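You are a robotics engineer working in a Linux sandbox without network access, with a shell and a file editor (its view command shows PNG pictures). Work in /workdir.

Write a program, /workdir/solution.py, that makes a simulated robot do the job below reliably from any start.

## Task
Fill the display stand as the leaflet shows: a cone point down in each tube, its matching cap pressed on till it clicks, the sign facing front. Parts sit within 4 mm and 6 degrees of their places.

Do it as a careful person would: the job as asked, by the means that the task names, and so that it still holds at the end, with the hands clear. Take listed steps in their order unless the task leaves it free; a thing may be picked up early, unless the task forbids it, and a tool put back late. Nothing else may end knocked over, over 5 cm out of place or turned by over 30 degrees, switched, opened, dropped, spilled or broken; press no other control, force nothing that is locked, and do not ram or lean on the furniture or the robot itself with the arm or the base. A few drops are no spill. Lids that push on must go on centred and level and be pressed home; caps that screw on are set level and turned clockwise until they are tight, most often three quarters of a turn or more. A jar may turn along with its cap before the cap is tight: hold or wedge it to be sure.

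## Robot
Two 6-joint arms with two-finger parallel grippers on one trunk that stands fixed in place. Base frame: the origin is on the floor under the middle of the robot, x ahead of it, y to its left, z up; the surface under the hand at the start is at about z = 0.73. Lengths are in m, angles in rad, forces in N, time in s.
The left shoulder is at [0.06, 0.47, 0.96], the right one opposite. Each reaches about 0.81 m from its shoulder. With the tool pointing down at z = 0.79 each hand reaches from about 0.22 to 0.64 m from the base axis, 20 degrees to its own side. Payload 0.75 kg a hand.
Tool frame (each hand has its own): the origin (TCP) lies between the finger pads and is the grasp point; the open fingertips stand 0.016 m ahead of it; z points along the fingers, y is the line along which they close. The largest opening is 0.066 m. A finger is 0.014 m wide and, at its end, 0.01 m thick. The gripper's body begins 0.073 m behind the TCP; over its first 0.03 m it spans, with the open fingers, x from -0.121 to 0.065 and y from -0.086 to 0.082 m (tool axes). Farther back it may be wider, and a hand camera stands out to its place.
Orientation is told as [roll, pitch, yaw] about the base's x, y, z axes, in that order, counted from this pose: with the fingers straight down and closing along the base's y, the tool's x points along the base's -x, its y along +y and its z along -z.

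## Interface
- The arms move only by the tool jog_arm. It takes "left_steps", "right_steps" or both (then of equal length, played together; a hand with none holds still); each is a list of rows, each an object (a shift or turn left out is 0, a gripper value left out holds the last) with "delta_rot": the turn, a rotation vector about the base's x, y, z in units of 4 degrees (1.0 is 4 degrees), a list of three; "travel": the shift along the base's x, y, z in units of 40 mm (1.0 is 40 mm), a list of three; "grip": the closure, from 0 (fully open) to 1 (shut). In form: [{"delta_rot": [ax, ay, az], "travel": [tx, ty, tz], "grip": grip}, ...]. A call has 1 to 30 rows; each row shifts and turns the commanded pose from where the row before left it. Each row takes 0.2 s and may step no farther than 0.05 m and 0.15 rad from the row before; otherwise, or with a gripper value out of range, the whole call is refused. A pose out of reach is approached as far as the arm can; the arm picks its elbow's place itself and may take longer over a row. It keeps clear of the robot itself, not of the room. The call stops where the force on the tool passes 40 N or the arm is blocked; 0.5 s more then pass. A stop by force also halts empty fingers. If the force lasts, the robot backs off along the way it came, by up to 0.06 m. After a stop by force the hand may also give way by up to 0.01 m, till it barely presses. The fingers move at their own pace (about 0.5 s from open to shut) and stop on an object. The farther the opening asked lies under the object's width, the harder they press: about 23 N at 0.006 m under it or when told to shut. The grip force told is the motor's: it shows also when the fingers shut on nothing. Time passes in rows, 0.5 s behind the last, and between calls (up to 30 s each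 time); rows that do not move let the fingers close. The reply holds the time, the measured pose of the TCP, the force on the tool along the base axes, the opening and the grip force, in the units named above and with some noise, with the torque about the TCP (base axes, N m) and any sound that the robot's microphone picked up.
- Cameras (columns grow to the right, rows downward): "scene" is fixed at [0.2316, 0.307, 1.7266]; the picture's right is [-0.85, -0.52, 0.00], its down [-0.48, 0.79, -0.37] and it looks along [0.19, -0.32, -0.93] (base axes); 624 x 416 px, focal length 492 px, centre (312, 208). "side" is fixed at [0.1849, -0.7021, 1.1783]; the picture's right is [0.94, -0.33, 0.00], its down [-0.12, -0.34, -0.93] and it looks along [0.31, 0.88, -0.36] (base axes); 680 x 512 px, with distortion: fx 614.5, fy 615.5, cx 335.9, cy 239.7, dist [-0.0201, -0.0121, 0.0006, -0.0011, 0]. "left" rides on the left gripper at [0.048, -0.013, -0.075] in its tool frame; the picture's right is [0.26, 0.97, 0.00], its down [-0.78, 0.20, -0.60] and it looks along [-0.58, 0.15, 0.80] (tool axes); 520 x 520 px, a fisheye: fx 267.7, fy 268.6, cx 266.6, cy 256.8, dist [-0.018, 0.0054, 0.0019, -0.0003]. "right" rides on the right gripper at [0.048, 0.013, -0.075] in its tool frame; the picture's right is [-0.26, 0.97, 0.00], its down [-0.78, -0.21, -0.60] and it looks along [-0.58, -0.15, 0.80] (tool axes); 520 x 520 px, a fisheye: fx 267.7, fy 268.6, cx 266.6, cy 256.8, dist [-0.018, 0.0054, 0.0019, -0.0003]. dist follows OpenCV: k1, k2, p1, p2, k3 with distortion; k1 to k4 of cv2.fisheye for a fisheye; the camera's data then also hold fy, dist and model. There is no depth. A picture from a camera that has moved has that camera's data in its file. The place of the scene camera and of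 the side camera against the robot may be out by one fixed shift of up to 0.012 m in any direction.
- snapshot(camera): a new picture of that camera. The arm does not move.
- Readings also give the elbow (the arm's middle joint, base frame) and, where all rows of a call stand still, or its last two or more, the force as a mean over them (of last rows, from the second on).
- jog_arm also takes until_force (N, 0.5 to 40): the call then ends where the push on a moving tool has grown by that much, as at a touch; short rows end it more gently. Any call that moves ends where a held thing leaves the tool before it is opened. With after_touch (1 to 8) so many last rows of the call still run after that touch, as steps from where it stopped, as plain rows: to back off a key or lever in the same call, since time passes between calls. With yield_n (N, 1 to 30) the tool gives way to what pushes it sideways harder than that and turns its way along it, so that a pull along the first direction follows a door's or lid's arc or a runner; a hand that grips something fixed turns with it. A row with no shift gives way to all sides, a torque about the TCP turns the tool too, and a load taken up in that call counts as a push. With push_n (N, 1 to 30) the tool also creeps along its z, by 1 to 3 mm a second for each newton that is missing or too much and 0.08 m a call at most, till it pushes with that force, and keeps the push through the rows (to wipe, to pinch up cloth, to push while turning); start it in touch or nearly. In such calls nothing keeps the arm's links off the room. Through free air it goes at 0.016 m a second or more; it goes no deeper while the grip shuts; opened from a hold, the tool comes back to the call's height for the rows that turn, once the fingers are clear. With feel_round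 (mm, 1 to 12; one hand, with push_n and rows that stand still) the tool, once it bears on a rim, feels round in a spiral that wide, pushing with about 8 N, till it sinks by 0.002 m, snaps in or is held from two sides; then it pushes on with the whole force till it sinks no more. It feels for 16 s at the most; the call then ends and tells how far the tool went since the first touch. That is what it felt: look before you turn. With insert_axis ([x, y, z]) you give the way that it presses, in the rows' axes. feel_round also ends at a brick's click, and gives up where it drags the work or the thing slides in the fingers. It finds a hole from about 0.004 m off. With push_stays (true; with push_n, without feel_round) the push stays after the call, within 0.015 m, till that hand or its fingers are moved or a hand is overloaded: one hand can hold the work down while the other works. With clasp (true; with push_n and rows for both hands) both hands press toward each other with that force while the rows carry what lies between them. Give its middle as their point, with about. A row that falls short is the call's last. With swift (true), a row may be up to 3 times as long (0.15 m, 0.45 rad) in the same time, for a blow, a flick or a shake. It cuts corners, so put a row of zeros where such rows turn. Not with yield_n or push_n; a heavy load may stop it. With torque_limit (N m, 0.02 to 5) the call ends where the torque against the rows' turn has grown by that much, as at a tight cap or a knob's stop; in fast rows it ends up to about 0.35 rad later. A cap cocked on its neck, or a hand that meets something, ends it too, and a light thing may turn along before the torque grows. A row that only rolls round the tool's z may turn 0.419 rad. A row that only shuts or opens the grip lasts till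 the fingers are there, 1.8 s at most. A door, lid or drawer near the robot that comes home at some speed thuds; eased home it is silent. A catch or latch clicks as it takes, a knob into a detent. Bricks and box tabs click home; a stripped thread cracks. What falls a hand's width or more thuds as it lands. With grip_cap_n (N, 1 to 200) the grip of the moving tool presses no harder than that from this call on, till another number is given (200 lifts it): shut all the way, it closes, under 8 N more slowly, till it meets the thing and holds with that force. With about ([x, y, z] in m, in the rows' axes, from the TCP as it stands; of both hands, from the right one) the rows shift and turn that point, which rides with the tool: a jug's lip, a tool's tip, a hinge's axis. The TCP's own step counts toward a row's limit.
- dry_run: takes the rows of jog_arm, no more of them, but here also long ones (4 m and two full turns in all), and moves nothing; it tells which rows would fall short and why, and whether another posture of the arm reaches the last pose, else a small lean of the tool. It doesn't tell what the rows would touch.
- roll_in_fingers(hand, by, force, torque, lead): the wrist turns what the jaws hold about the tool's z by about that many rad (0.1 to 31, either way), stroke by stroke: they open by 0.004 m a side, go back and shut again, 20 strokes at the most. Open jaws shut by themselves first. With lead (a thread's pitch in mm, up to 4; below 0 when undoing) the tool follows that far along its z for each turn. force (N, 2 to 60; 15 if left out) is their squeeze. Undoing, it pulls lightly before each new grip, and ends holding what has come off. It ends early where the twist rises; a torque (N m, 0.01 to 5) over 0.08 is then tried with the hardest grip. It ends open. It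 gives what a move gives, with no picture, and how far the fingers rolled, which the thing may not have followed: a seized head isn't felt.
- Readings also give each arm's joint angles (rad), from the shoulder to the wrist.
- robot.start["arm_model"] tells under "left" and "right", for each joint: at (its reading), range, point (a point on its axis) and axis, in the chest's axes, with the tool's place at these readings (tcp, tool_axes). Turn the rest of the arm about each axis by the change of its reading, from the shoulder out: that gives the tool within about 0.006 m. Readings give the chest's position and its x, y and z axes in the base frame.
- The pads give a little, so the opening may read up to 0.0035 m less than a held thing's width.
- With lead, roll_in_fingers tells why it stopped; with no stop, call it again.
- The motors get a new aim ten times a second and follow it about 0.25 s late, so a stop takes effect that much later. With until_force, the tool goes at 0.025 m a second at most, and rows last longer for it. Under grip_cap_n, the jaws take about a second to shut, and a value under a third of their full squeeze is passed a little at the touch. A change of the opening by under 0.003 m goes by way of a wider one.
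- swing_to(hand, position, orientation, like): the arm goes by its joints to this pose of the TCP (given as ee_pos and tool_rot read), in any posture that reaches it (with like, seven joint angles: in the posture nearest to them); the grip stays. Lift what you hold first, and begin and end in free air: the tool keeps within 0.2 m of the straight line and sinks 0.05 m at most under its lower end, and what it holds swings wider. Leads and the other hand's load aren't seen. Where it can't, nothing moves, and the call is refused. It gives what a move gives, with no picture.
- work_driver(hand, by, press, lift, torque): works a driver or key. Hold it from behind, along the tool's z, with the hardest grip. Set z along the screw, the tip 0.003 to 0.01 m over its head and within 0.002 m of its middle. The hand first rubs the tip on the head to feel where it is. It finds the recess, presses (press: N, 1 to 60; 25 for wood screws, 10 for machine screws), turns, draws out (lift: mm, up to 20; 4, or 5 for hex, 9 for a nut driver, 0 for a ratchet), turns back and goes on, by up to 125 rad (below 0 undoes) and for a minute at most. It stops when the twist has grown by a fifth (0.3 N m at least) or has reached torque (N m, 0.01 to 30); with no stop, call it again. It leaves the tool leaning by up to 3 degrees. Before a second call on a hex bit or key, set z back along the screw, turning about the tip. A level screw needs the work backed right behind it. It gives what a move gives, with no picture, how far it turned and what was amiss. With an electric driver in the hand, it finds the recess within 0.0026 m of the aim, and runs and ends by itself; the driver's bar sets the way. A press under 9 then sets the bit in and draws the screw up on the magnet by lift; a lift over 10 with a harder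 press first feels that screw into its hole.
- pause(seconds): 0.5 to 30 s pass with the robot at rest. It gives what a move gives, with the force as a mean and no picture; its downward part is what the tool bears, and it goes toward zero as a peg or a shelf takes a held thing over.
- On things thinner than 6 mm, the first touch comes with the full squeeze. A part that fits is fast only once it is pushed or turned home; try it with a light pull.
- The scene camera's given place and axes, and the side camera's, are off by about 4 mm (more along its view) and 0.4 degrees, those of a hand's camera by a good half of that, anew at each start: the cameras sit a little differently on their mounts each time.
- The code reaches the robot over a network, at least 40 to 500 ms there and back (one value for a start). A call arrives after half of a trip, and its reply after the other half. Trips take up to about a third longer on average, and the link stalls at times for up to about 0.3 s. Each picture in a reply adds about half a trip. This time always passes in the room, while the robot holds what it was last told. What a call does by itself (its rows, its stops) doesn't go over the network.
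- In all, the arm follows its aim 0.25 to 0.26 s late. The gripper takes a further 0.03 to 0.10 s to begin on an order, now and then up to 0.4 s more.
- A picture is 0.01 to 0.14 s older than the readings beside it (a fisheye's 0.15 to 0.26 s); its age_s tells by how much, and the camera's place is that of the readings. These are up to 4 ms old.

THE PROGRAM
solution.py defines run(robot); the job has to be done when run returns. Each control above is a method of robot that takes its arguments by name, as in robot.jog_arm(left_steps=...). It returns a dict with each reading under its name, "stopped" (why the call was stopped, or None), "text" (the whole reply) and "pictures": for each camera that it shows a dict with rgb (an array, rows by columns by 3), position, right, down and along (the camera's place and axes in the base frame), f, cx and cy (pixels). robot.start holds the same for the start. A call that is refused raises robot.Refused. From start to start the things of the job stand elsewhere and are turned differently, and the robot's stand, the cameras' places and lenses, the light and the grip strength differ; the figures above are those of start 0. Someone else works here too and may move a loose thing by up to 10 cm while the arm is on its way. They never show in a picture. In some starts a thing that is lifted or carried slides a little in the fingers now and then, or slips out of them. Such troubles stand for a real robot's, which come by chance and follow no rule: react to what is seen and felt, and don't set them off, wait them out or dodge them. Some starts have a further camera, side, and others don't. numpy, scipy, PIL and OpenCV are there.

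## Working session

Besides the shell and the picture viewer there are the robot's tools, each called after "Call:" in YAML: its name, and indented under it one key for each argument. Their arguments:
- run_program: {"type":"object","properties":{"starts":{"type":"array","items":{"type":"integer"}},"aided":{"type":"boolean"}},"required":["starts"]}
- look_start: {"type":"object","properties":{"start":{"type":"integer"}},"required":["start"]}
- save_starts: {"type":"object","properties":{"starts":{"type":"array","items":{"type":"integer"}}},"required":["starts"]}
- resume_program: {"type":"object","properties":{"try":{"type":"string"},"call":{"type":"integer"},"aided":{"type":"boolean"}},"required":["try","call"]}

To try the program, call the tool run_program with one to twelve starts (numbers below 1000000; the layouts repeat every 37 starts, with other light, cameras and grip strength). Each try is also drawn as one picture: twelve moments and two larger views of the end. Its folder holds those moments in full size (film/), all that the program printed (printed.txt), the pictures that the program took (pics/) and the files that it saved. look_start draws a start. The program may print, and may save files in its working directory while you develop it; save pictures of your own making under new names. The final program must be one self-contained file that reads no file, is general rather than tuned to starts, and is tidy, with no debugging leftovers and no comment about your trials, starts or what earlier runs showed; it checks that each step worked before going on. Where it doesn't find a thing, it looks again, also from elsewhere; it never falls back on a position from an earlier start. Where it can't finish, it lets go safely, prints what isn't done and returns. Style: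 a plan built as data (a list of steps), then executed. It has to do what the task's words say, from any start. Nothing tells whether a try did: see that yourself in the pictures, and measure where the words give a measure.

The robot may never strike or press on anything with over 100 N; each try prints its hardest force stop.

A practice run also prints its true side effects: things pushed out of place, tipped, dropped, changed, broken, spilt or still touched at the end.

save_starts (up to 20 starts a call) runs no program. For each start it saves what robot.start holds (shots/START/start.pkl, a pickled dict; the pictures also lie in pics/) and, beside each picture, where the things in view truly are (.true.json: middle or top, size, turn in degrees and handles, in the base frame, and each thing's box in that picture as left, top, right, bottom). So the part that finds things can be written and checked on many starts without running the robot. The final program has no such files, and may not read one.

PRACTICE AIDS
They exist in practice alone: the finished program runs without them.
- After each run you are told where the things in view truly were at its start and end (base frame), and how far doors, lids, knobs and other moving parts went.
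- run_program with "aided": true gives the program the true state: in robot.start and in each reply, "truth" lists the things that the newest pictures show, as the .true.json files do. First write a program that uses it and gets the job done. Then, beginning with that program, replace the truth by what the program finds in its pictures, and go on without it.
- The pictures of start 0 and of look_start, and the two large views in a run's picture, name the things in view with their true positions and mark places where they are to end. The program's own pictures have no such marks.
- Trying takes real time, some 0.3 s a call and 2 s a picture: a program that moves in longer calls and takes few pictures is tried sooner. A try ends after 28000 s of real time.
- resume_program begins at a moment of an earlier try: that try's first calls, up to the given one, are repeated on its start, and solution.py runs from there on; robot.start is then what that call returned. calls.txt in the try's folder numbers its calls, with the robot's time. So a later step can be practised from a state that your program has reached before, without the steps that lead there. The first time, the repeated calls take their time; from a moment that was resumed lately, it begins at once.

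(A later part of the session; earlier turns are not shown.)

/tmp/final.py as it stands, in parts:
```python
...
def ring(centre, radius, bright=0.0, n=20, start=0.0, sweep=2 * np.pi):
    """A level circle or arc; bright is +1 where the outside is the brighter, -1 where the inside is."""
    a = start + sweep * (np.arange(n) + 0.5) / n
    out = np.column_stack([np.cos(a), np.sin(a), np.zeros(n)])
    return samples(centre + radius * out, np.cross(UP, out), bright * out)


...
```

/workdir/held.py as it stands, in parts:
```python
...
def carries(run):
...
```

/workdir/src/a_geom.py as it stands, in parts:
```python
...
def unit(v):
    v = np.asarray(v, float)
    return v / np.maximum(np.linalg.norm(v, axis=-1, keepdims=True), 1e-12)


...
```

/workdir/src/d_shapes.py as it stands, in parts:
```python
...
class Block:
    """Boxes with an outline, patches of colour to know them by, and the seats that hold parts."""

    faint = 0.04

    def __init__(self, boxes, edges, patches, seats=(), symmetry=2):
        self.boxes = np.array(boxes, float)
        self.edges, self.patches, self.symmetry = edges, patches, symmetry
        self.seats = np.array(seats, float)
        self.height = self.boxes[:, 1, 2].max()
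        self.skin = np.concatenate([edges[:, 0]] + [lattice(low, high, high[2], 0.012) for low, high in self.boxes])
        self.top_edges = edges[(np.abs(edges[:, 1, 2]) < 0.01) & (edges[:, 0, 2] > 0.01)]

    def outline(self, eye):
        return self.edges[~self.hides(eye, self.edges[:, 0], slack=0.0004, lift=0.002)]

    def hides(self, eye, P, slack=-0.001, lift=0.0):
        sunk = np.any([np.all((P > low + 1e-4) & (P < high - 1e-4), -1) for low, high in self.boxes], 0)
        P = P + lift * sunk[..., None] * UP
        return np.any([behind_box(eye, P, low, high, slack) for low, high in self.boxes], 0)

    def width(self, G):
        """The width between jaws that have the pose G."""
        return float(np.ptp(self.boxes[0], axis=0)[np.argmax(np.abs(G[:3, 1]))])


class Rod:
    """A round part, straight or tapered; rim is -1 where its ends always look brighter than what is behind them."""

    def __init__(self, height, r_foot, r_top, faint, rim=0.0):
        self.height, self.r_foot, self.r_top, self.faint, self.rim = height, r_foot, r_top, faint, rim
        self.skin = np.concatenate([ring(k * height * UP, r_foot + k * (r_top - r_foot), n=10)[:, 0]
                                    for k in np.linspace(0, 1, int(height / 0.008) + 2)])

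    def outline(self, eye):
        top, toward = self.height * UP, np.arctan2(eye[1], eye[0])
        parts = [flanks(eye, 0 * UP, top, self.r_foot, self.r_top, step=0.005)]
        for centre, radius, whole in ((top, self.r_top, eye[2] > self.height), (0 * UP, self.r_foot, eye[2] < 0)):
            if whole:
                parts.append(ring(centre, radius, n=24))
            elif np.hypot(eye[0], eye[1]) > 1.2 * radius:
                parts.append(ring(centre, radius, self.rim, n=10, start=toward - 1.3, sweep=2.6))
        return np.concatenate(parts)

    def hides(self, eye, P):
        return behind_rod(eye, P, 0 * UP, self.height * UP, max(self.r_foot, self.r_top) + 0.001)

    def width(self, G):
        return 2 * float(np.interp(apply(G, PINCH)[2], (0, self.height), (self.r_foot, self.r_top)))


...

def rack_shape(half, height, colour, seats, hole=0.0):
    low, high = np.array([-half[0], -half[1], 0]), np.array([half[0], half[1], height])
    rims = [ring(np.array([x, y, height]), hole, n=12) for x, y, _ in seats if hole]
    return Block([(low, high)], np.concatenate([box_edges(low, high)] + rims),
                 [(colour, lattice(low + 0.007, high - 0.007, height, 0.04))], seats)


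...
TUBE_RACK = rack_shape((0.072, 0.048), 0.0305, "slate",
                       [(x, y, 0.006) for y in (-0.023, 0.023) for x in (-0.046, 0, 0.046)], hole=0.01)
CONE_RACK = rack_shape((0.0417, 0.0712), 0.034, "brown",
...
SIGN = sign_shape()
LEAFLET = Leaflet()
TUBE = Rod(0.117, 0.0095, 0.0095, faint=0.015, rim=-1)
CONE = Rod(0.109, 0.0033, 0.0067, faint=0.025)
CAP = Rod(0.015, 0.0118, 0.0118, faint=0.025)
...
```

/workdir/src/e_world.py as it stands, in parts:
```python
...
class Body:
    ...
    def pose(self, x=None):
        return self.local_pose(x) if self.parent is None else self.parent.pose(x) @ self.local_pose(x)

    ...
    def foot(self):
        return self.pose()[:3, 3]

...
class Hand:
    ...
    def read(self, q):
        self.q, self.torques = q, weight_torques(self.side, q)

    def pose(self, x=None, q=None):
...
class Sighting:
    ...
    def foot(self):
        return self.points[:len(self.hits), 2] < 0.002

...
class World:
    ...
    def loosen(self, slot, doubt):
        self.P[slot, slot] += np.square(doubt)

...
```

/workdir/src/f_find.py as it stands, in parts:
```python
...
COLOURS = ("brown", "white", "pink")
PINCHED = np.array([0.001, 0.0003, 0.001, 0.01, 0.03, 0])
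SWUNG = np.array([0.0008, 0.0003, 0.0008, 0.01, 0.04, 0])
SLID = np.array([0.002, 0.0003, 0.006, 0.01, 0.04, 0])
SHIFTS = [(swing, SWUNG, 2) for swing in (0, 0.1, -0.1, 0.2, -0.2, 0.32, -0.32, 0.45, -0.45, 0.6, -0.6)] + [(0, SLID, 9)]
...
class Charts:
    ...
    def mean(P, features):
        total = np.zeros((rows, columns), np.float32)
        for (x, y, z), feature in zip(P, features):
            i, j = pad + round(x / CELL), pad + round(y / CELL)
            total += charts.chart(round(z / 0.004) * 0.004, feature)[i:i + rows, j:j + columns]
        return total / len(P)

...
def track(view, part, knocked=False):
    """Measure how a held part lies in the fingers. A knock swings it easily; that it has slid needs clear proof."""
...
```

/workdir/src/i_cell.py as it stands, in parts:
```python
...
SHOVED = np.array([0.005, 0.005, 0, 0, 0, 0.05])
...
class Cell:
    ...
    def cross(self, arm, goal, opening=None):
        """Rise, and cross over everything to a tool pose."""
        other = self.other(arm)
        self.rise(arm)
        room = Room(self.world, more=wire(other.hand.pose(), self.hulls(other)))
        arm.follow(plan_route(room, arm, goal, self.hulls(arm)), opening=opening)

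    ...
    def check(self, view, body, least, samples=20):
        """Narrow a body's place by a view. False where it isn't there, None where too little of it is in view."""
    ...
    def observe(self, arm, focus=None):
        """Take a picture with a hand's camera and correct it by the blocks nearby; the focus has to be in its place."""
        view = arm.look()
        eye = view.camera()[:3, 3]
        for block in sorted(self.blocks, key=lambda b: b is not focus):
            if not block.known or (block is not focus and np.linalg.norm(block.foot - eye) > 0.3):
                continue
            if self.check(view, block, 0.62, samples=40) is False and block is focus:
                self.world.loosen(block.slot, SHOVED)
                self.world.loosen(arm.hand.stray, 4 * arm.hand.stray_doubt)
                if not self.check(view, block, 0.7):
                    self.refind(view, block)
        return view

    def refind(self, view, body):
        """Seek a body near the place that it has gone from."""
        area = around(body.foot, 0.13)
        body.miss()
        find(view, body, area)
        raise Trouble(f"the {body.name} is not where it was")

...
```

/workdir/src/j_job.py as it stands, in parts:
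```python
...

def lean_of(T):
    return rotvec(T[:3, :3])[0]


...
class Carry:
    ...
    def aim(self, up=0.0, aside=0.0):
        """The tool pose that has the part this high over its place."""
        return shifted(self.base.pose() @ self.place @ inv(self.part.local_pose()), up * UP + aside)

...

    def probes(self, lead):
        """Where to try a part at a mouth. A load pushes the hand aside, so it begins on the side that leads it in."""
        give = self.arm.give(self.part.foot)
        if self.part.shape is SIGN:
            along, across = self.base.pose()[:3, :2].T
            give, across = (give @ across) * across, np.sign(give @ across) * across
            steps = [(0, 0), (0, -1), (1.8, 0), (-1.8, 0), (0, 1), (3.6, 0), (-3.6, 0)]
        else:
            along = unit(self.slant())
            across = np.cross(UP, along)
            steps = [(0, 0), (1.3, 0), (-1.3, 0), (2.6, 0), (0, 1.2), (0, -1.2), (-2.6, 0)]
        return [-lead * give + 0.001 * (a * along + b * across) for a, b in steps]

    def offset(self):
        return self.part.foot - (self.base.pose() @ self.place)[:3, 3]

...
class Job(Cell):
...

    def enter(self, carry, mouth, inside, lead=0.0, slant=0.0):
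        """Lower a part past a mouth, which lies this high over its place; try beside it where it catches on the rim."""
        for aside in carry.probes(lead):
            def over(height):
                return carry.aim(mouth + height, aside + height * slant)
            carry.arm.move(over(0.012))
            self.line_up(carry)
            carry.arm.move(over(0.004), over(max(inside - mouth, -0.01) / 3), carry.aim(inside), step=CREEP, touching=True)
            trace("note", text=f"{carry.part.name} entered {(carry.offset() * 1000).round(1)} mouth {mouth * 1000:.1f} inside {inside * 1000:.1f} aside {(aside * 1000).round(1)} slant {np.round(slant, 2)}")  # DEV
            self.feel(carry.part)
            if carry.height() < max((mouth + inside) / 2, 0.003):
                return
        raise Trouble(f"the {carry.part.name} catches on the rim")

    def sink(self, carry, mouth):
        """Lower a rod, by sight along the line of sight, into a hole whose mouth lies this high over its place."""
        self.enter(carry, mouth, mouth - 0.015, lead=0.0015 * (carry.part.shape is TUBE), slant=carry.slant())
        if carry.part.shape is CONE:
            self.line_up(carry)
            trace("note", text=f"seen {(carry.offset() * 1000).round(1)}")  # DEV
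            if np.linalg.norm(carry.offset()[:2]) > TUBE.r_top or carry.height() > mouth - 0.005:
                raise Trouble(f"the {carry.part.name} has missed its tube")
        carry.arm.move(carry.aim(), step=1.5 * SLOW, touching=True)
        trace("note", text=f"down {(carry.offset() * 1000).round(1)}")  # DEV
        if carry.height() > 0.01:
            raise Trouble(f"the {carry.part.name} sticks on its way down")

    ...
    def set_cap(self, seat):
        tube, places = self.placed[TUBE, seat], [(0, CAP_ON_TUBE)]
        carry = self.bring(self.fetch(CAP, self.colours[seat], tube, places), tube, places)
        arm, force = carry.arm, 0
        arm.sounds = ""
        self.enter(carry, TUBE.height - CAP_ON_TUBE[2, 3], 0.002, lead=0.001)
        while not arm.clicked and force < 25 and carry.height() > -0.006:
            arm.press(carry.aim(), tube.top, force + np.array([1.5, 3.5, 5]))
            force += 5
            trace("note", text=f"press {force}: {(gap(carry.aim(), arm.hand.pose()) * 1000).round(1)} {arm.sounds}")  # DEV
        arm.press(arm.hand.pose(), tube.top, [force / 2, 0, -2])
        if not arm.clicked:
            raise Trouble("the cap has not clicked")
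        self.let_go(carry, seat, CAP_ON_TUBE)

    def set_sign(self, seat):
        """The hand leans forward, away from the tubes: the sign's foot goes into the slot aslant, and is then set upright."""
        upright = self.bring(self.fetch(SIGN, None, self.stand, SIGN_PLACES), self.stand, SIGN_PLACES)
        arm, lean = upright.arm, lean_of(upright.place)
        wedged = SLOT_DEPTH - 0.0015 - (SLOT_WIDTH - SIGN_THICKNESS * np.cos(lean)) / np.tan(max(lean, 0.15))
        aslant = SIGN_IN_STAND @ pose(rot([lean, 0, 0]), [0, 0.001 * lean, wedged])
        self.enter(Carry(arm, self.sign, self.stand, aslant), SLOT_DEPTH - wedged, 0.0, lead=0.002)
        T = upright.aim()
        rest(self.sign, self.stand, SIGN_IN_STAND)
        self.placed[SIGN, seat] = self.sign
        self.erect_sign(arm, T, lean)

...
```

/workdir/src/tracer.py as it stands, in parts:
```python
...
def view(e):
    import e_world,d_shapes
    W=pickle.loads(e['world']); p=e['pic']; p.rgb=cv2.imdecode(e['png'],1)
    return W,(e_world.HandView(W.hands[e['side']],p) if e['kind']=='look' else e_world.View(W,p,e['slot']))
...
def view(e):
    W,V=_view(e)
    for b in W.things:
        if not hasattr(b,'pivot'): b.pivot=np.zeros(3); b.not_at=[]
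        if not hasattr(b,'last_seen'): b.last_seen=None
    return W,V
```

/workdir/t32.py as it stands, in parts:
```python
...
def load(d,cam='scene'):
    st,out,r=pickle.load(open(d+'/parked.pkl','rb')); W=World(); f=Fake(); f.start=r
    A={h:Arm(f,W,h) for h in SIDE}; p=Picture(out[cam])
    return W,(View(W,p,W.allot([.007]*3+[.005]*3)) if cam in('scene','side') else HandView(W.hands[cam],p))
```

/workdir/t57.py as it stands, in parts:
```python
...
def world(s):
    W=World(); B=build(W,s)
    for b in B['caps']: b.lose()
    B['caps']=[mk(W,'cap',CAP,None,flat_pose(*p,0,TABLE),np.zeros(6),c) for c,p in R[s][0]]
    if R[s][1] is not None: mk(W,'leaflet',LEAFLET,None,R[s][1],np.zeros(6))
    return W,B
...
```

```bash
cd /workdir; python - <<'E'
import re
def sub(f,a,b,n=1):
    s=open(f).read(); assert s.count(a)>=1,(f,a); assert n!=1 or s.count(a)==1,(f,a,s.count(a)); open(f,'w').write(s.replace(a,b))
J='src/j_job.py'
sub(J,'''

def lean_of(T):''','''
PROBES = {TUBE: [(2.4, 0), (3.6, 0), (1.2, 0), (2.8, 1.3), (2.8, -1.3), (4.8, 0), (0, 0)],
          CONE: [(0, 0), (2, 0), (-2, 0), (0, 2), (0, -2)],
          CAP: [(1.1, 0), (2.2, 0), (1.1, 1.2), (1.1, -1.2), (-0.3, 0), (0, 1.2), (0, -1.2), (3.3, 0)],
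          SIGN: [(1.2, 0), (2.2, 0), (1.2, 1.8), (1.2, -1.8), (0, 0), (1.2, 3.6), (1.2, -3.6)]}


def lean_of(T):''')
s=open(J).read()
a=s.index("    def probes(self, lead):"); b=s.index("    def offset(self):")
s=s[:a]+'''    def probes(self):
        """Where to try a part at a mouth. A load pushes the hand aside, so it begins on the side that leads it in."""
        give = self.arm.give(self.part.foot)
        if self.part.shape is SIGN:
            across_slot = self.base.pose()[:3, 1]
            give = (give @ across_slot) * across_slot
        back = -unit(give)
        return [0.001 * (a * back + b * np.cross(UP, back)) for a, b in PROBES[self.part.shape]]

'''+s[b:]
open(J,'w').write(s)
sub(J,"def enter(self, carry, mouth, inside, lead=0.0, slant=0.0):","def enter(self, carry, mouth, inside, slant=0.0):")
sub(J,"carry.probes(lead)","carry.probes()")
sub(J,"over(max(inside - mouth, -0.01) / 3), carry.aim(inside), step=CREEP, touching=True)","over(max(inside - mouth, -0.01) / 3), carry.aim(inside, aside / 2),\n                           step=CREEP, touching=True)")
sub(J,"mouth - 0.015, lead=0.0015 * (carry.part.shape is TUBE), slant","mouth - (0.011 if carry.part.shape is TUBE else 0.015), slant")
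sub(J,"0.002, lead=0.001)","0.002)")
sub(J,"0.0, lead=0.002)","0.0)")
I='src/i_cell.py'
sub(I,'''                self.world.loosen(block.slot, SHOVED)
                self.world.loosen(arm.hand.stray, 4 * arm.hand.stray_doubt)
                if not self.check(view, block, 0.7):
                    self.refind(view, block)
        return view
''','''                self.doubt(view, block)
        return view

    def doubt(self, view, block):
        """A block's outline fits badly: it has been shoved a little, or its edges are faint, or it has gone."""
        sure = self.world.P.copy()
        self.world.loosen(block.slot, SHOVED)
        self.world.loosen(view.hand.stray, 4 * view.hand.stray_doubt)
        if not self.check(view, block, 0.7):
            self.world.P = sure
            if not self.check(view, block, 0.42):
                self.refind(view, block)
''')
D='src/d_shapes.py'
sub(D,'''    faint = 0.04

    def __init__(self, boxes, edges, patches, seats=(), symmetry=2):
        self.boxes = np.array(boxes, float)
''','''    def __init__(self, boxes, edges, patches, seats=(), symmetry=2, faint=0.04):
        self.boxes, self.faint = np.array(boxes, float), faint
''')
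sub(D,"def rack_shape(half, height, colour, seats, hole=0.0):","def rack_shape(half, height, colour, seats, hole=0.0, faint=0.04):")
sub(D,"height, 0.04))], seats)","height, 0.04))], seats, faint=faint)")
sub(D,"hole=0.01)","hole=0.01, faint=0.025)")
E
python held.py 020,021 tube > /tmp/before.txt; cp /tmp/replay.pkl /tmp/replay_before.pkl; cat /tmp/before.txt; cat t59.py
```

```text
139 first look mean/sd [-0.0001  0.0003  0.0001  0.0001] [0.0071 0.0007 0.0001 0.0006]
123 tube 26:-0/-0.3,0.1(6,8) 27:-0/-0.3,0.1(5,0)? 28:5/0.3,-0.2(7,10) *29:8/0.6,-0.3(8,-10)
124 tube 32:0/0.0,0.0(7,1)? 33:SW-18/-0.7,-0.2(10,-10) *34:SW-102/-0.3,-0.0(8,-10)
125 tube 8:0/0.0,0.0(7,0)? 9:-6/0.7,-0.2(9,10) *10:SW13/1.0,-0.2(8,-10)
125 tube 13:0/0.0,0.0(6,0)? 14:1/1.0,-0.3(8,10) *15:SW-23/1.1,-0.6(8,-10)
125 tube 18:0/0.0,0.0(7,0)? 19:-5/0.7,0.6(8,10) *20:SW-32/0.7,0.5(8,-10)
129 tube 8:SW-25/-0.4,-0.8(7,10) 9:SL11/4.5,-4.2(8,10) 10:SW24/5.8,-4.2(6,10) 11:SW30/6.6,-5.1(7,10) 12:32/7.1,-5.5(7,10) 13:SW26/6.2,-4.9(7,10) *14:SW48/5.6,-4.4(8,-10)
132 tube 8:0/0.0,0.0(6,3)? 9:13/0.1,-0.1(6,4) 10:13/0.1,-0.1(7,1)? 13:13/0.1,-0.1(7,1)? 14:13/0.1,-0.1(6,1)? 16:13/0.1,-0.1(6,0)? 17:13/0.1,-0.1(6,0)? 20:13/0.1,-0.1(4,2)? 21:13/0.1,-0.1(4,0)?
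134 tube 20:11/0.8,-1.2(8,10) 21:15/1.4,-1.5(8,10) 22:SW31/1.2,-1.8(8,10) *23:SW35/0.3,-3.4(9,10) *24:34/-0.1,-3.4(10,-10)
134 tube 28:0/0.0,0.0(6,2)? 29:-3/1.4,1.0(7,4)
134 tube 41:-5/-0.5,-0.4(7,8) 42:-5/-0.5,-0.4(5,0)? 43:SW18/0.0,1.0(8,10) *44:SW-70/0.0,0.4(8,-10)
134 tube 47:10/0.6,0.2(8,10) 48:6/0.3,0.2(8,10) *49:SW32/-0.5,-0.8(9,8) *50:SW197/-1.0,-0.6(9,10) *51:SW193/-2.0,-1.2(8,10) *52:SW169/-2.3,-3.1(8,7) *53:SW192/-2.3,-3.3(9,5) *54:198/-2.2,-3.3(9,3) *55:SW289/-2.2,-1.9(8,-10)
147 tube 25:SW-1/0.5,1.1(7,10) 26:-2/0.5,1.3(7,10) 27:-2/0.4,1.3(8,10) *28:SW12/1.1,2.6(9,-10)
132 tube 8:20/0.4,-0.2(7,6) 9:SW-1/0.4,-0.2(8,10) *10:SW26/1.0,-0.2(8,10) *11:SW60/0.9,-0.2(8,10) *12:SL120/2.5,-0.8(7,10) *13:SW127/2.5,-0.7(7,10) *14:SW143/2.8,-1.0(8,10) *15:SW183/3.1,-0.7(8,10) *16:183/3.1,-0.7(4,0)?
134 tube 22:0/0.0,0.0(6,4)? 23:0/0.0,0.0(7,2)?
134 tube 34:7/0.7,0.0(6,7) 35:13/1.0,0.0(8,10) *36:SW65/1.3,0.1(9,10) *37:SW59/0.9,0.2(9,8) *38:SW117/1.2,1.0(7,10) *39:SW180/1.3,2.4(7,10) *40:184/1.3,2.5(7,7) *41:SL141/-1.4,-6.1(9,10) *42:SW200/-2.0,-7.0(8,0)
156 tube 8:0/0.0,0.0(6,2)? 9:SW-8/0.1,0.2(8,10)
156 tube 20:0/0.0,0.0(5,4)? 21:-11/0.1,0.1(7,10)
from exp import *
import tracer,builtins,pickle
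builtins.trace=lambda *a,**k:None
from i_cell import SHOVED
def job(run):
    rng=np.random.default_rng(0); out=[]
    L=[e for e in tracer.read(run) if e['kind']=='look'][6::3]
    for e in L:
        W,V=tracer.view(e); eye=V.camera()[:3,3]
        bl=[b for b in W.bodies if b.name in('stand','tube rack','cone rack','sign holder')]
        b=min(bl,key=lambda b:np.linalg.norm(b.foot-W.hands[e['side']].pose()[:3,3]))
        if np.linalg.norm(b.foot-eye)>.35: continue
        s=W.sight(V,b)
        if len(s.hits)<40: continue
        row=[s.share,s.contour_share,s.surprise,len(s.hits)]
        d=rng.uniform(.01,.1); a=rng.uniform(0,6.28)
        b.local=shifted(b.local,[d*np.cos(a),d*np.sin(a),0])
        s=W.sight(V,b); row+=[d,s.share,s.contour_share,s.surprise,len(s.hits)]
        W.loosen(b.slot,SHOVED); h=W.hands[e['side']]; W.loosen(h.stray,4*h.stray_doubt)
        s=W.sight(V,b); row+=[s.share,s.contour_share,s.surprise,len(s.hits),np.linalg.norm(b.pose(s.x)[:3,3]-b.pose()[:3,3]+[d*np.cos(a),d*np.sin(a),0])]
        out.append((run[-3:],e['n'],b.name,row))
    return out
if __name__=='__main__':
    from multiprocessing import Pool
    R=sum(Pool(2).map(job,sorted(glob.glob('runs/020*'))),[]); pickle.dump(R,open('/tmp/t59.pkl','wb'))
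    A=np.array([r[3] for r in R]); print(len(A))
    print('true share',np.percentile(A[:,0],[0,1,2,5,10,50]).round(2),'contour',np.percentile(A[:,1],[0,1,2,5,10,50]).round(2))
    m=A[:,8]>=40; print('moved share',np.percentile(A[m,5],[50,90,95,98,99,100]).round(2),'contour',np.percentile(A[m,6],[50,90,95,98,99,100]).round(2))
    m=(A[:,12]>=20)&(A[:,13]>.004)&(A[:,11]<5); print('loosened wrong',m.sum(),np.percentile(A[m,9],[50,90,95,98,99,100]).round(2),'contour',np.percentile(A[m,10],[50,90,95,98,99,100]).round(2))
    for r in R:
        a=r[3]
        if a[1]<.72 or (a[6]>.55 and a[8]>=40) or (a[10]>.55 and a[13]>.004): print(r[:3],np.round(a,3))
```

```bash
cd /workdir; python - <<'E'
def sub(f,a,b):
    s=open(f).read(); assert s.count(a)==1,(f,a,s.count(a)); open(f,'w').write(s.replace(a,b))
D='src/d_shapes.py'
sub(D,'''    """A round part, straight or tapered; rim is -1 where its ends always look brighter than what is behind them."""

    def __init__(self, height, r_foot, r_top, faint, rim=0.0):
        self.height, self.r_foot, self.r_top, self.faint, self.rim = height, r_foot, r_top, faint, rim
''','''    """A round part, straight or tapered. A clear one has ends that look bright, and its floor shows through its wall."""

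    def __init__(self, height, r_foot, r_top, faint, clear=False):
        self.height, self.r_foot, self.r_top, self.faint, self.clear = height, r_foot, r_top, faint, clear
''')
sub(D,'''                parts.append(ring(centre, radius, self.rim, n=10, start=toward - 1.3, sweep=2.6))
''','''                parts.append(ring(centre, radius, -1.0 * self.clear, n=10, start=toward - 1.3, sweep=2.6))
        if self.clear and eye[2] > 0:
            parts.append(ring(0.003 * UP, self.r_foot - 0.0011, -1.0, n=8, start=toward - 1.1, sweep=2.2))
''')
sub(D,"faint=0.015, rim=-1)","faint=0.015, clear=True)")
E
python held.py 020,021 tube > /tmp/after.txt; cp /tmp/replay.pkl /tmp/replay_after.pkl; cat /tmp/after.txt
python - <<'E'
import pickle,numpy as np
A=pickle.load(open('/tmp/replay_before.pkl','rb')); B=pickle.load(open('/tmp/replay_after.pkl','rb'))
for R in (A,B):
    D=[]
    for run,name,o in R:
        u=[r for r in o if not r['touched']][:2]
        if len(u)==2 and all(r['ok'] for r in u): D.append([u[1]['swing']-u[0]['swing'],*(u[1]['d']-u[0]['d']),u[1]['swing'],*u[1]['d'],u[1]['share'],u[1]['foot']])
    D=np.array(D); print(len(D)); print(D.mean(0).round(4)); print(D.std(0).round(4))
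E
```

```text
139 first look mean/sd [-0.0001  0.0003  0.0001 -0.    ] [0.0075 0.0008 0.0001 0.0009]
123 tube 26:0/-0.3,0.1(6,8) 27:0/-0.3,0.1(5,0)? 28:6/0.3,-0.2(7,10) *29:8/0.6,-0.4(8,-10)
124 tube 8:0/0.0,0.0(6,4)? 9:-2/0.8,0.1(9,10) *10:SW66/0.6,0.0(9,10) *11:65/0.4,-0.0(8,-10)
124 tube 32:0/0.0,0.0(6,2)? 33:SW-18/-0.7,-0.2(9,-10) *34:SW-164/-0.7,0.8(8,-10)
124 tube 38:0/0.0,0.0(6,4)? 39:-8/0.0,1.0(9,10) *40:-8/-0.0,1.0(9,-10)
125 tube 8:0/0.0,0.0(6,0)? 9:-7/0.6,-0.2(9,10) *10:SW12/1.0,-0.2(8,-10)
125 tube 13:0/0.0,0.0(5,0)? 14:0/0.9,-0.3(8,10) *15:SW-22/1.0,-0.6(8,-10)
125 tube 18:0/0.0,0.0(6,0)? 19:-5/0.7,0.6(8,10) *20:-3/0.9,0.6(8,-10)
132 tube 8:0/0.0,0.0(6,3)? 9:0/0.0,0.0(6,4)? 10:0/0.0,0.0(6,1)? 13:0/0.0,0.0(6,1)? 14:0/0.0,0.0(7,0)? 16:0/0.0,0.0(7,0)? 17:0/0.0,0.0(6,0)? 20:0/0.0,0.0(6,4)? 21:0/0.0,0.0(5,0)?
134 tube 20:11/0.9,-1.2(8,10) 21:15/1.4,-1.5(8,10) 22:SW12/0.1,-3.4(9,10) *23:20/-0.1,-3.4(9,10) *24:20/-0.2,-3.3(9,-10)
134 tube 28:0/0.0,0.0(6,2)? 29:-4/1.4,1.0(6,4)
134 tube 41:SL-9/4.1,-6.7(9,7) 42:-9/4.1,-6.7(6,0)? 43:SW-15/3.2,-6.8(7,9) *44:SL-18/2.1,2.6(8,-10)
134 tube 47:6/0.3,0.2(8,10) 48:2/0.0,0.1(8,10) *49:SW64/-0.6,-1.3(10,10) *50:SW193/-1.3,-0.6(9,10) *51:SW237/-1.5,-1.4(9,10) *52:SW-2/-1.6,-2.5(8,10) *53:-2/-1.6,-2.5(7,2)? *54:4/-1.6,-2.5(8,0) *55:SW302/-1.9,-1.9(8,-10)
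147 tube 25:1/0.7,1.1(6,10) 26:-1/0.5,1.3(6,10) 27:SW-3/0.4,1.4(8,10) *28:SW12/1.1,2.6(9,-10)
148 tube 34:0/0.0,0.0(6,3)? 35:-1/0.2,0.2(8,10) *36:SW57/-0.4,0.5(8,-10)
132 tube 8:19/0.5,-0.2(6,6) 9:SW-1/0.4,-0.2(8,10) *10:SW26/1.0,-0.2(8,10) *11:SW60/1.0,-0.2(8,10) *12:SL120/2.6,-0.8(7,10) *13:124/2.5,-0.8(8,10) *14:SW144/2.8,-1.0(8,10) *15:SW185/3.2,-0.7(8,10) *16:185/3.2,-0.7(4,0)?
134 tube 22:13/1.6,-0.0(5,5) 23:13/1.6,-0.0(6,0)?
134 tube 30:2/0.8,-2.5(9,9) 31:4/1.0,-2.5(7,10)
134 tube 34:7/0.6,0.0(6,7) 35:13/0.9,0.0(8,10) *36:SW65/1.3,0.1(9,10) *37:SW111/1.5,1.0(8,10) *38:SW127/1.5,1.9(8,10) *39:SW180/1.2,2.4(7,10) *40:SW222/0.5,2.7(8,10) *41:SW258/0.0,2.7(8,10) *42:SW233/-0.2,0.9(7,3)
156 tube 8:0/0.0,0.0(5,0)? 9:-3/0.6,0.3(8,10)
156 tube 20:0/0.0,0.0(6,4)? 21:-10/0.0,0.1(8,10)
128
[-3.000e-04 -0.000e+00  0.000e+00  0.000e+00 -3.000e-04  3.000e-04
  1.000e-04  1.000e-04  8.634e-01  9.922e-01]
[0.0073 0.0006 0.0001 0.0004 0.0083 0.001  0.0001 0.0008 0.0802 0.0461]
125
[-5.000e-04 -1.000e-04  0.000e+00  1.000e-04 -7.000e-04  2.000e-04
  1.000e-04  1.000e-04  8.215e-01  9.912e-01]
[0.0062 0.0004 0.0001 0.0003 0.009  0.0009 0.0001 0.0008 0.0846 0.0566]
```

```bash
cd /workdir; cat > t67.py <<'E'
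from held import *
def job2(run):
    out=[]
    for c in carries(run):
        if c[0]!='tube': continue
        for touched,e in c[2][:2]:
            if touched: break
            W,V=tracer.view(e); b=W.things[c[1]]
            N=[]; builtins.trace=lambda k,**d:N.append(d)
            ok=track(V,b,False); s=N[-1]['sighting']
            z=s.points[:len(s.hits),2]; r=np.hypot(*s.points[:len(s.hits),:2].T); m=(abs(z-.003)<2e-4)&(r<.009)
            if ok and m.any() and s.foot.any(): out.append((run[-3:],e['n'],s.hits[s.foot].mean(),s.hits[m].mean(),m.sum()))
    return out
if __name__=='__main__':
    from multiprocessing import Pool
    R=sum(Pool(2).map(job2,sorted(glob.glob('runs/021*'))),[])
    for k in sorted(set(r[0] for r in R)): print(k,' '.join('%d:%.0f/%.0f'%(r[1],10*r[2],10*r[3]) for r in R if r[0]==k))
E
python t67.py
```

```text
121 11:10/1 12:10/8 15:10/0 16:10/8 19:10/0 20:10/5 23:10/5 24:10/0 27:10/1 28:10/5 31:8/5 32:10/8
132 8:6/1 9:10/9 20:5/4 21:10/9 24:10/8 25:10/8 28:9/5 29:10/9 32:10/9 33:10/8 36:10/4 37:10/6
134 8:5/6 9:10/10 12:10/10 13:10/10 16:10/10 17:10/10 22:5/1 26:9/10 27:10/10 30:9/10 31:10/10 34:7/6 35:10/10
149 8:10/2 9:10/6 13:10/5 14:10/6 20:10/5 21:10/5 24:5/5 25:10/8 29:8/5 30:10/6 34:8/4 35:10/6
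150 8:10/10 9:10/10 13:10/10 14:10/10 18:10/8 19:10/8 22:8/8 23:10/10 26:10/9 27:10/10 34:10/9 35:10/10
151 8:10/1 9:10/1 12:10/8 13:10/6 16:10/1 17:10/4 20:10/0 21:10/2 25:10/4 26:10/5 30:10/5 31:10/6
152 8:9/8 9:10/10 13:10/6 14:10/8 18:10/5 19:10/5 23:6/5 24:10/10
153 8:10/0 9:10/0 12:10/5 13:10/2 16:10/5 17:10/4 20:9/4 21:10/4 25:10/1 26:10/1 29:9/0 30:10/2
154 8:10/0 9:10/0 12:10/0 13:10/0 16:10/0 17:10/0 20:10/0 21:10/0 25:10/0 26:10/0 30:9/2 31:10/0
156 9:10/10 12:10/6 13:10/10 16:10/4 17:10/5 21:10/8 24:10/6 25:10/8 28:10/2 29:10/5
157 8:10/4 9:10/6 13:10/4 14:10/1 17:10/0 18:10/0 21:6/5 22:10/6 29:3/0 30:10/8 34:4/0 35:10/6
159 8:7/2 9:10/5 12:10/0 13:10/2 16:10/2 17:10/2 20:10/5 21:10/8 29:10/4 30:10/6 34:10/4 35:10/2
```

```bash
cd /workdir; python - <<'E'
def sub(f,a,b):
    s=open(f).read(); assert s.count(a)==1,(f,a,s.count(a)); open(f,'w').write(s.replace(a,b))
D='src/d_shapes.py'
sub(D,"if self.clear and eye[2] > 0:","if self.clear and 0 < eye[2] < 2.1 * np.hypot(eye[0], eye[1]):")
F='src/f_find.py'
sub(F,"PINCHED = np.array([0.001, 0.0003, 0.001, 0.01, 0.03, 0])","PINCHED = np.array([0.001, 0.0003, 0.001, 0.007, 0.03, 0])")
sub(F,"SWUNG = np.array([0.0008, 0.0003, 0.0008, 0.01, 0.04, 0])","SWUNG = np.array([0.0008, 0.0003, 0.0008, 0.007, 0.04, 0])")
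sub(F,"SLID = np.array([0.002, 0.0003, 0.006, 0.01, 0.04, 0])","SLID = np.array([0.002, 0.0003, 0.006, 0.007, 0.04, 0])")
E
python held.py 020,021 tube | cut -c1-200; cp devsol.py solution.py; cat devsol.py
```

```text
139 first look mean/sd [-0.0003  0.0003  0.0001 -0.    ] [0.0073 0.0008 0.0001 0.0009]
123 tube 26:0/-0.3,0.1(6,8) 27:0/-0.3,0.1(5,0)? 28:SW7/0.4,-0.3(8,10) *29:10/0.7,-0.4(7,-10)
124 tube 8:0/0.0,0.0(6,4)? 9:-2/0.8,0.1(9,10) *10:SW66/0.5,0.0(9,10) *11:65/0.4,-0.0(8,-10)
124 tube 32:0/0.0,0.0(6,2)? 33:SW-23/-0.8,-0.2(9,-10) *34:SW-164/-0.8,0.9(9,-10)
124 tube 38:0/0.0,0.0(6,4)? 39:-8/0.0,1.0(9,10) *40:-8/-0.0,1.0(9,-10)
125 tube 8:0/0.0,0.0(6,0)? 9:-7/0.6,-0.2(9,10) *10:SW13/1.0,-0.2(8,-10)
125 tube 13:0/0.0,0.0(5,0)? 14:0/0.9,-0.3(8,10) *15:SW-21/1.0,-0.6(8,-10)
125 tube 18:0/0.0,0.0(6,0)? 19:-5/0.7,0.6(8,10) *20:-3/0.9,0.6(8,-10)
132 tube 8:0/0.0,0.0(6,3)? 9:0/0.0,0.0(6,4)? 10:0/0.0,0.0(6,1)? 13:0/0.0,0.0(6,1)? 14:0/0.0,0.0(7,0)? 16:0/0.0,0.0(7,0)? 17:0/0.0,0.0(6,0)? 20:0/0.0,0.0(6,4)? 21:0/0.0,0.0(5,0)?
134 tube 20:11/0.9,-1.2(8,10) 21:15/1.4,-1.5(8,10) 22:SW13/0.2,-3.4(9,10) *23:20/-0.1,-3.4(9,10) *24:20/-0.2,-3.4(9,-10)
134 tube 28:0/0.0,0.0(6,2)? 29:-4/1.4,1.0(6,4)
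134 tube 41:SL-8/4.2,-6.7(9,8) 42:-8/4.2,-6.7(6,0)? 43:-9/3.9,-6.7(6,9) *44:-9/3.9,-6.7(4,-10)?
134 tube 47:6/0.3,0.2(8,10) 48:2/0.0,0.1(8,10) *49:SW64/-0.6,-1.3(10,10) *50:SW194/-1.2,-0.6(9,10) *51:SW244/-1.2,-1.3(9,10) *52:SW156/-1.1,-2.9(8,7) *53:SW207/-1.5,-3.3(8,3) *54:SW218/-1.7,-3.4(9,5) 
147 tube 25:-2/0.4,1.3(7,10) 26:-3/0.3,1.4(7,10) 27:-3/0.3,1.5(8,10) *28:SW11/1.1,2.6(9,-10)
132 tube 8:19/0.5,-0.2(6,6) 9:SW-1/0.3,-0.2(8,10) *10:SW19/0.4,-0.1(8,10) *11:SW57/0.6,-0.1(8,10) *12:SW97/0.4,-0.6(7,10) *13:104/0.5,-0.6(7,10) *14:SW117/-0.1,-0.5(8,10) *15:SW152/-0.3,-0.2(8,10) *16
134 tube 22:13/1.6,-0.0(5,5) 23:13/1.6,-0.0(6,0)?
134 tube 30:2/0.8,-2.5(9,9) 31:4/1.0,-2.5(7,10)
134 tube 34:7/0.6,0.0(6,7) 35:13/0.9,0.0(8,10) *36:SW65/1.3,0.1(9,10) *37:SW111/1.5,1.0(8,10) *38:SW132/1.8,1.9(8,10) *39:SW183/1.5,2.5(7,10) *40:SW225/0.7,2.8(8,10) *41:SW263/0.4,2.8(7,10) *42:260/0.
156 tube 8:0/0.0,0.0(5,0)? 9:-3/0.6,0.3(8,10)
156 tube 20:0/0.0,0.0(6,4)? 21:-10/0.0,0.1(8,10)
import os; os.environ['OMP_NUM_THREADS']=os.environ['OPENBLAS_NUM_THREADS']='1'
import sys; sys.path.insert(0,'/workdir/src')
import tracer,cv2; cv2.setNumThreads(1)
from j_job import *
```

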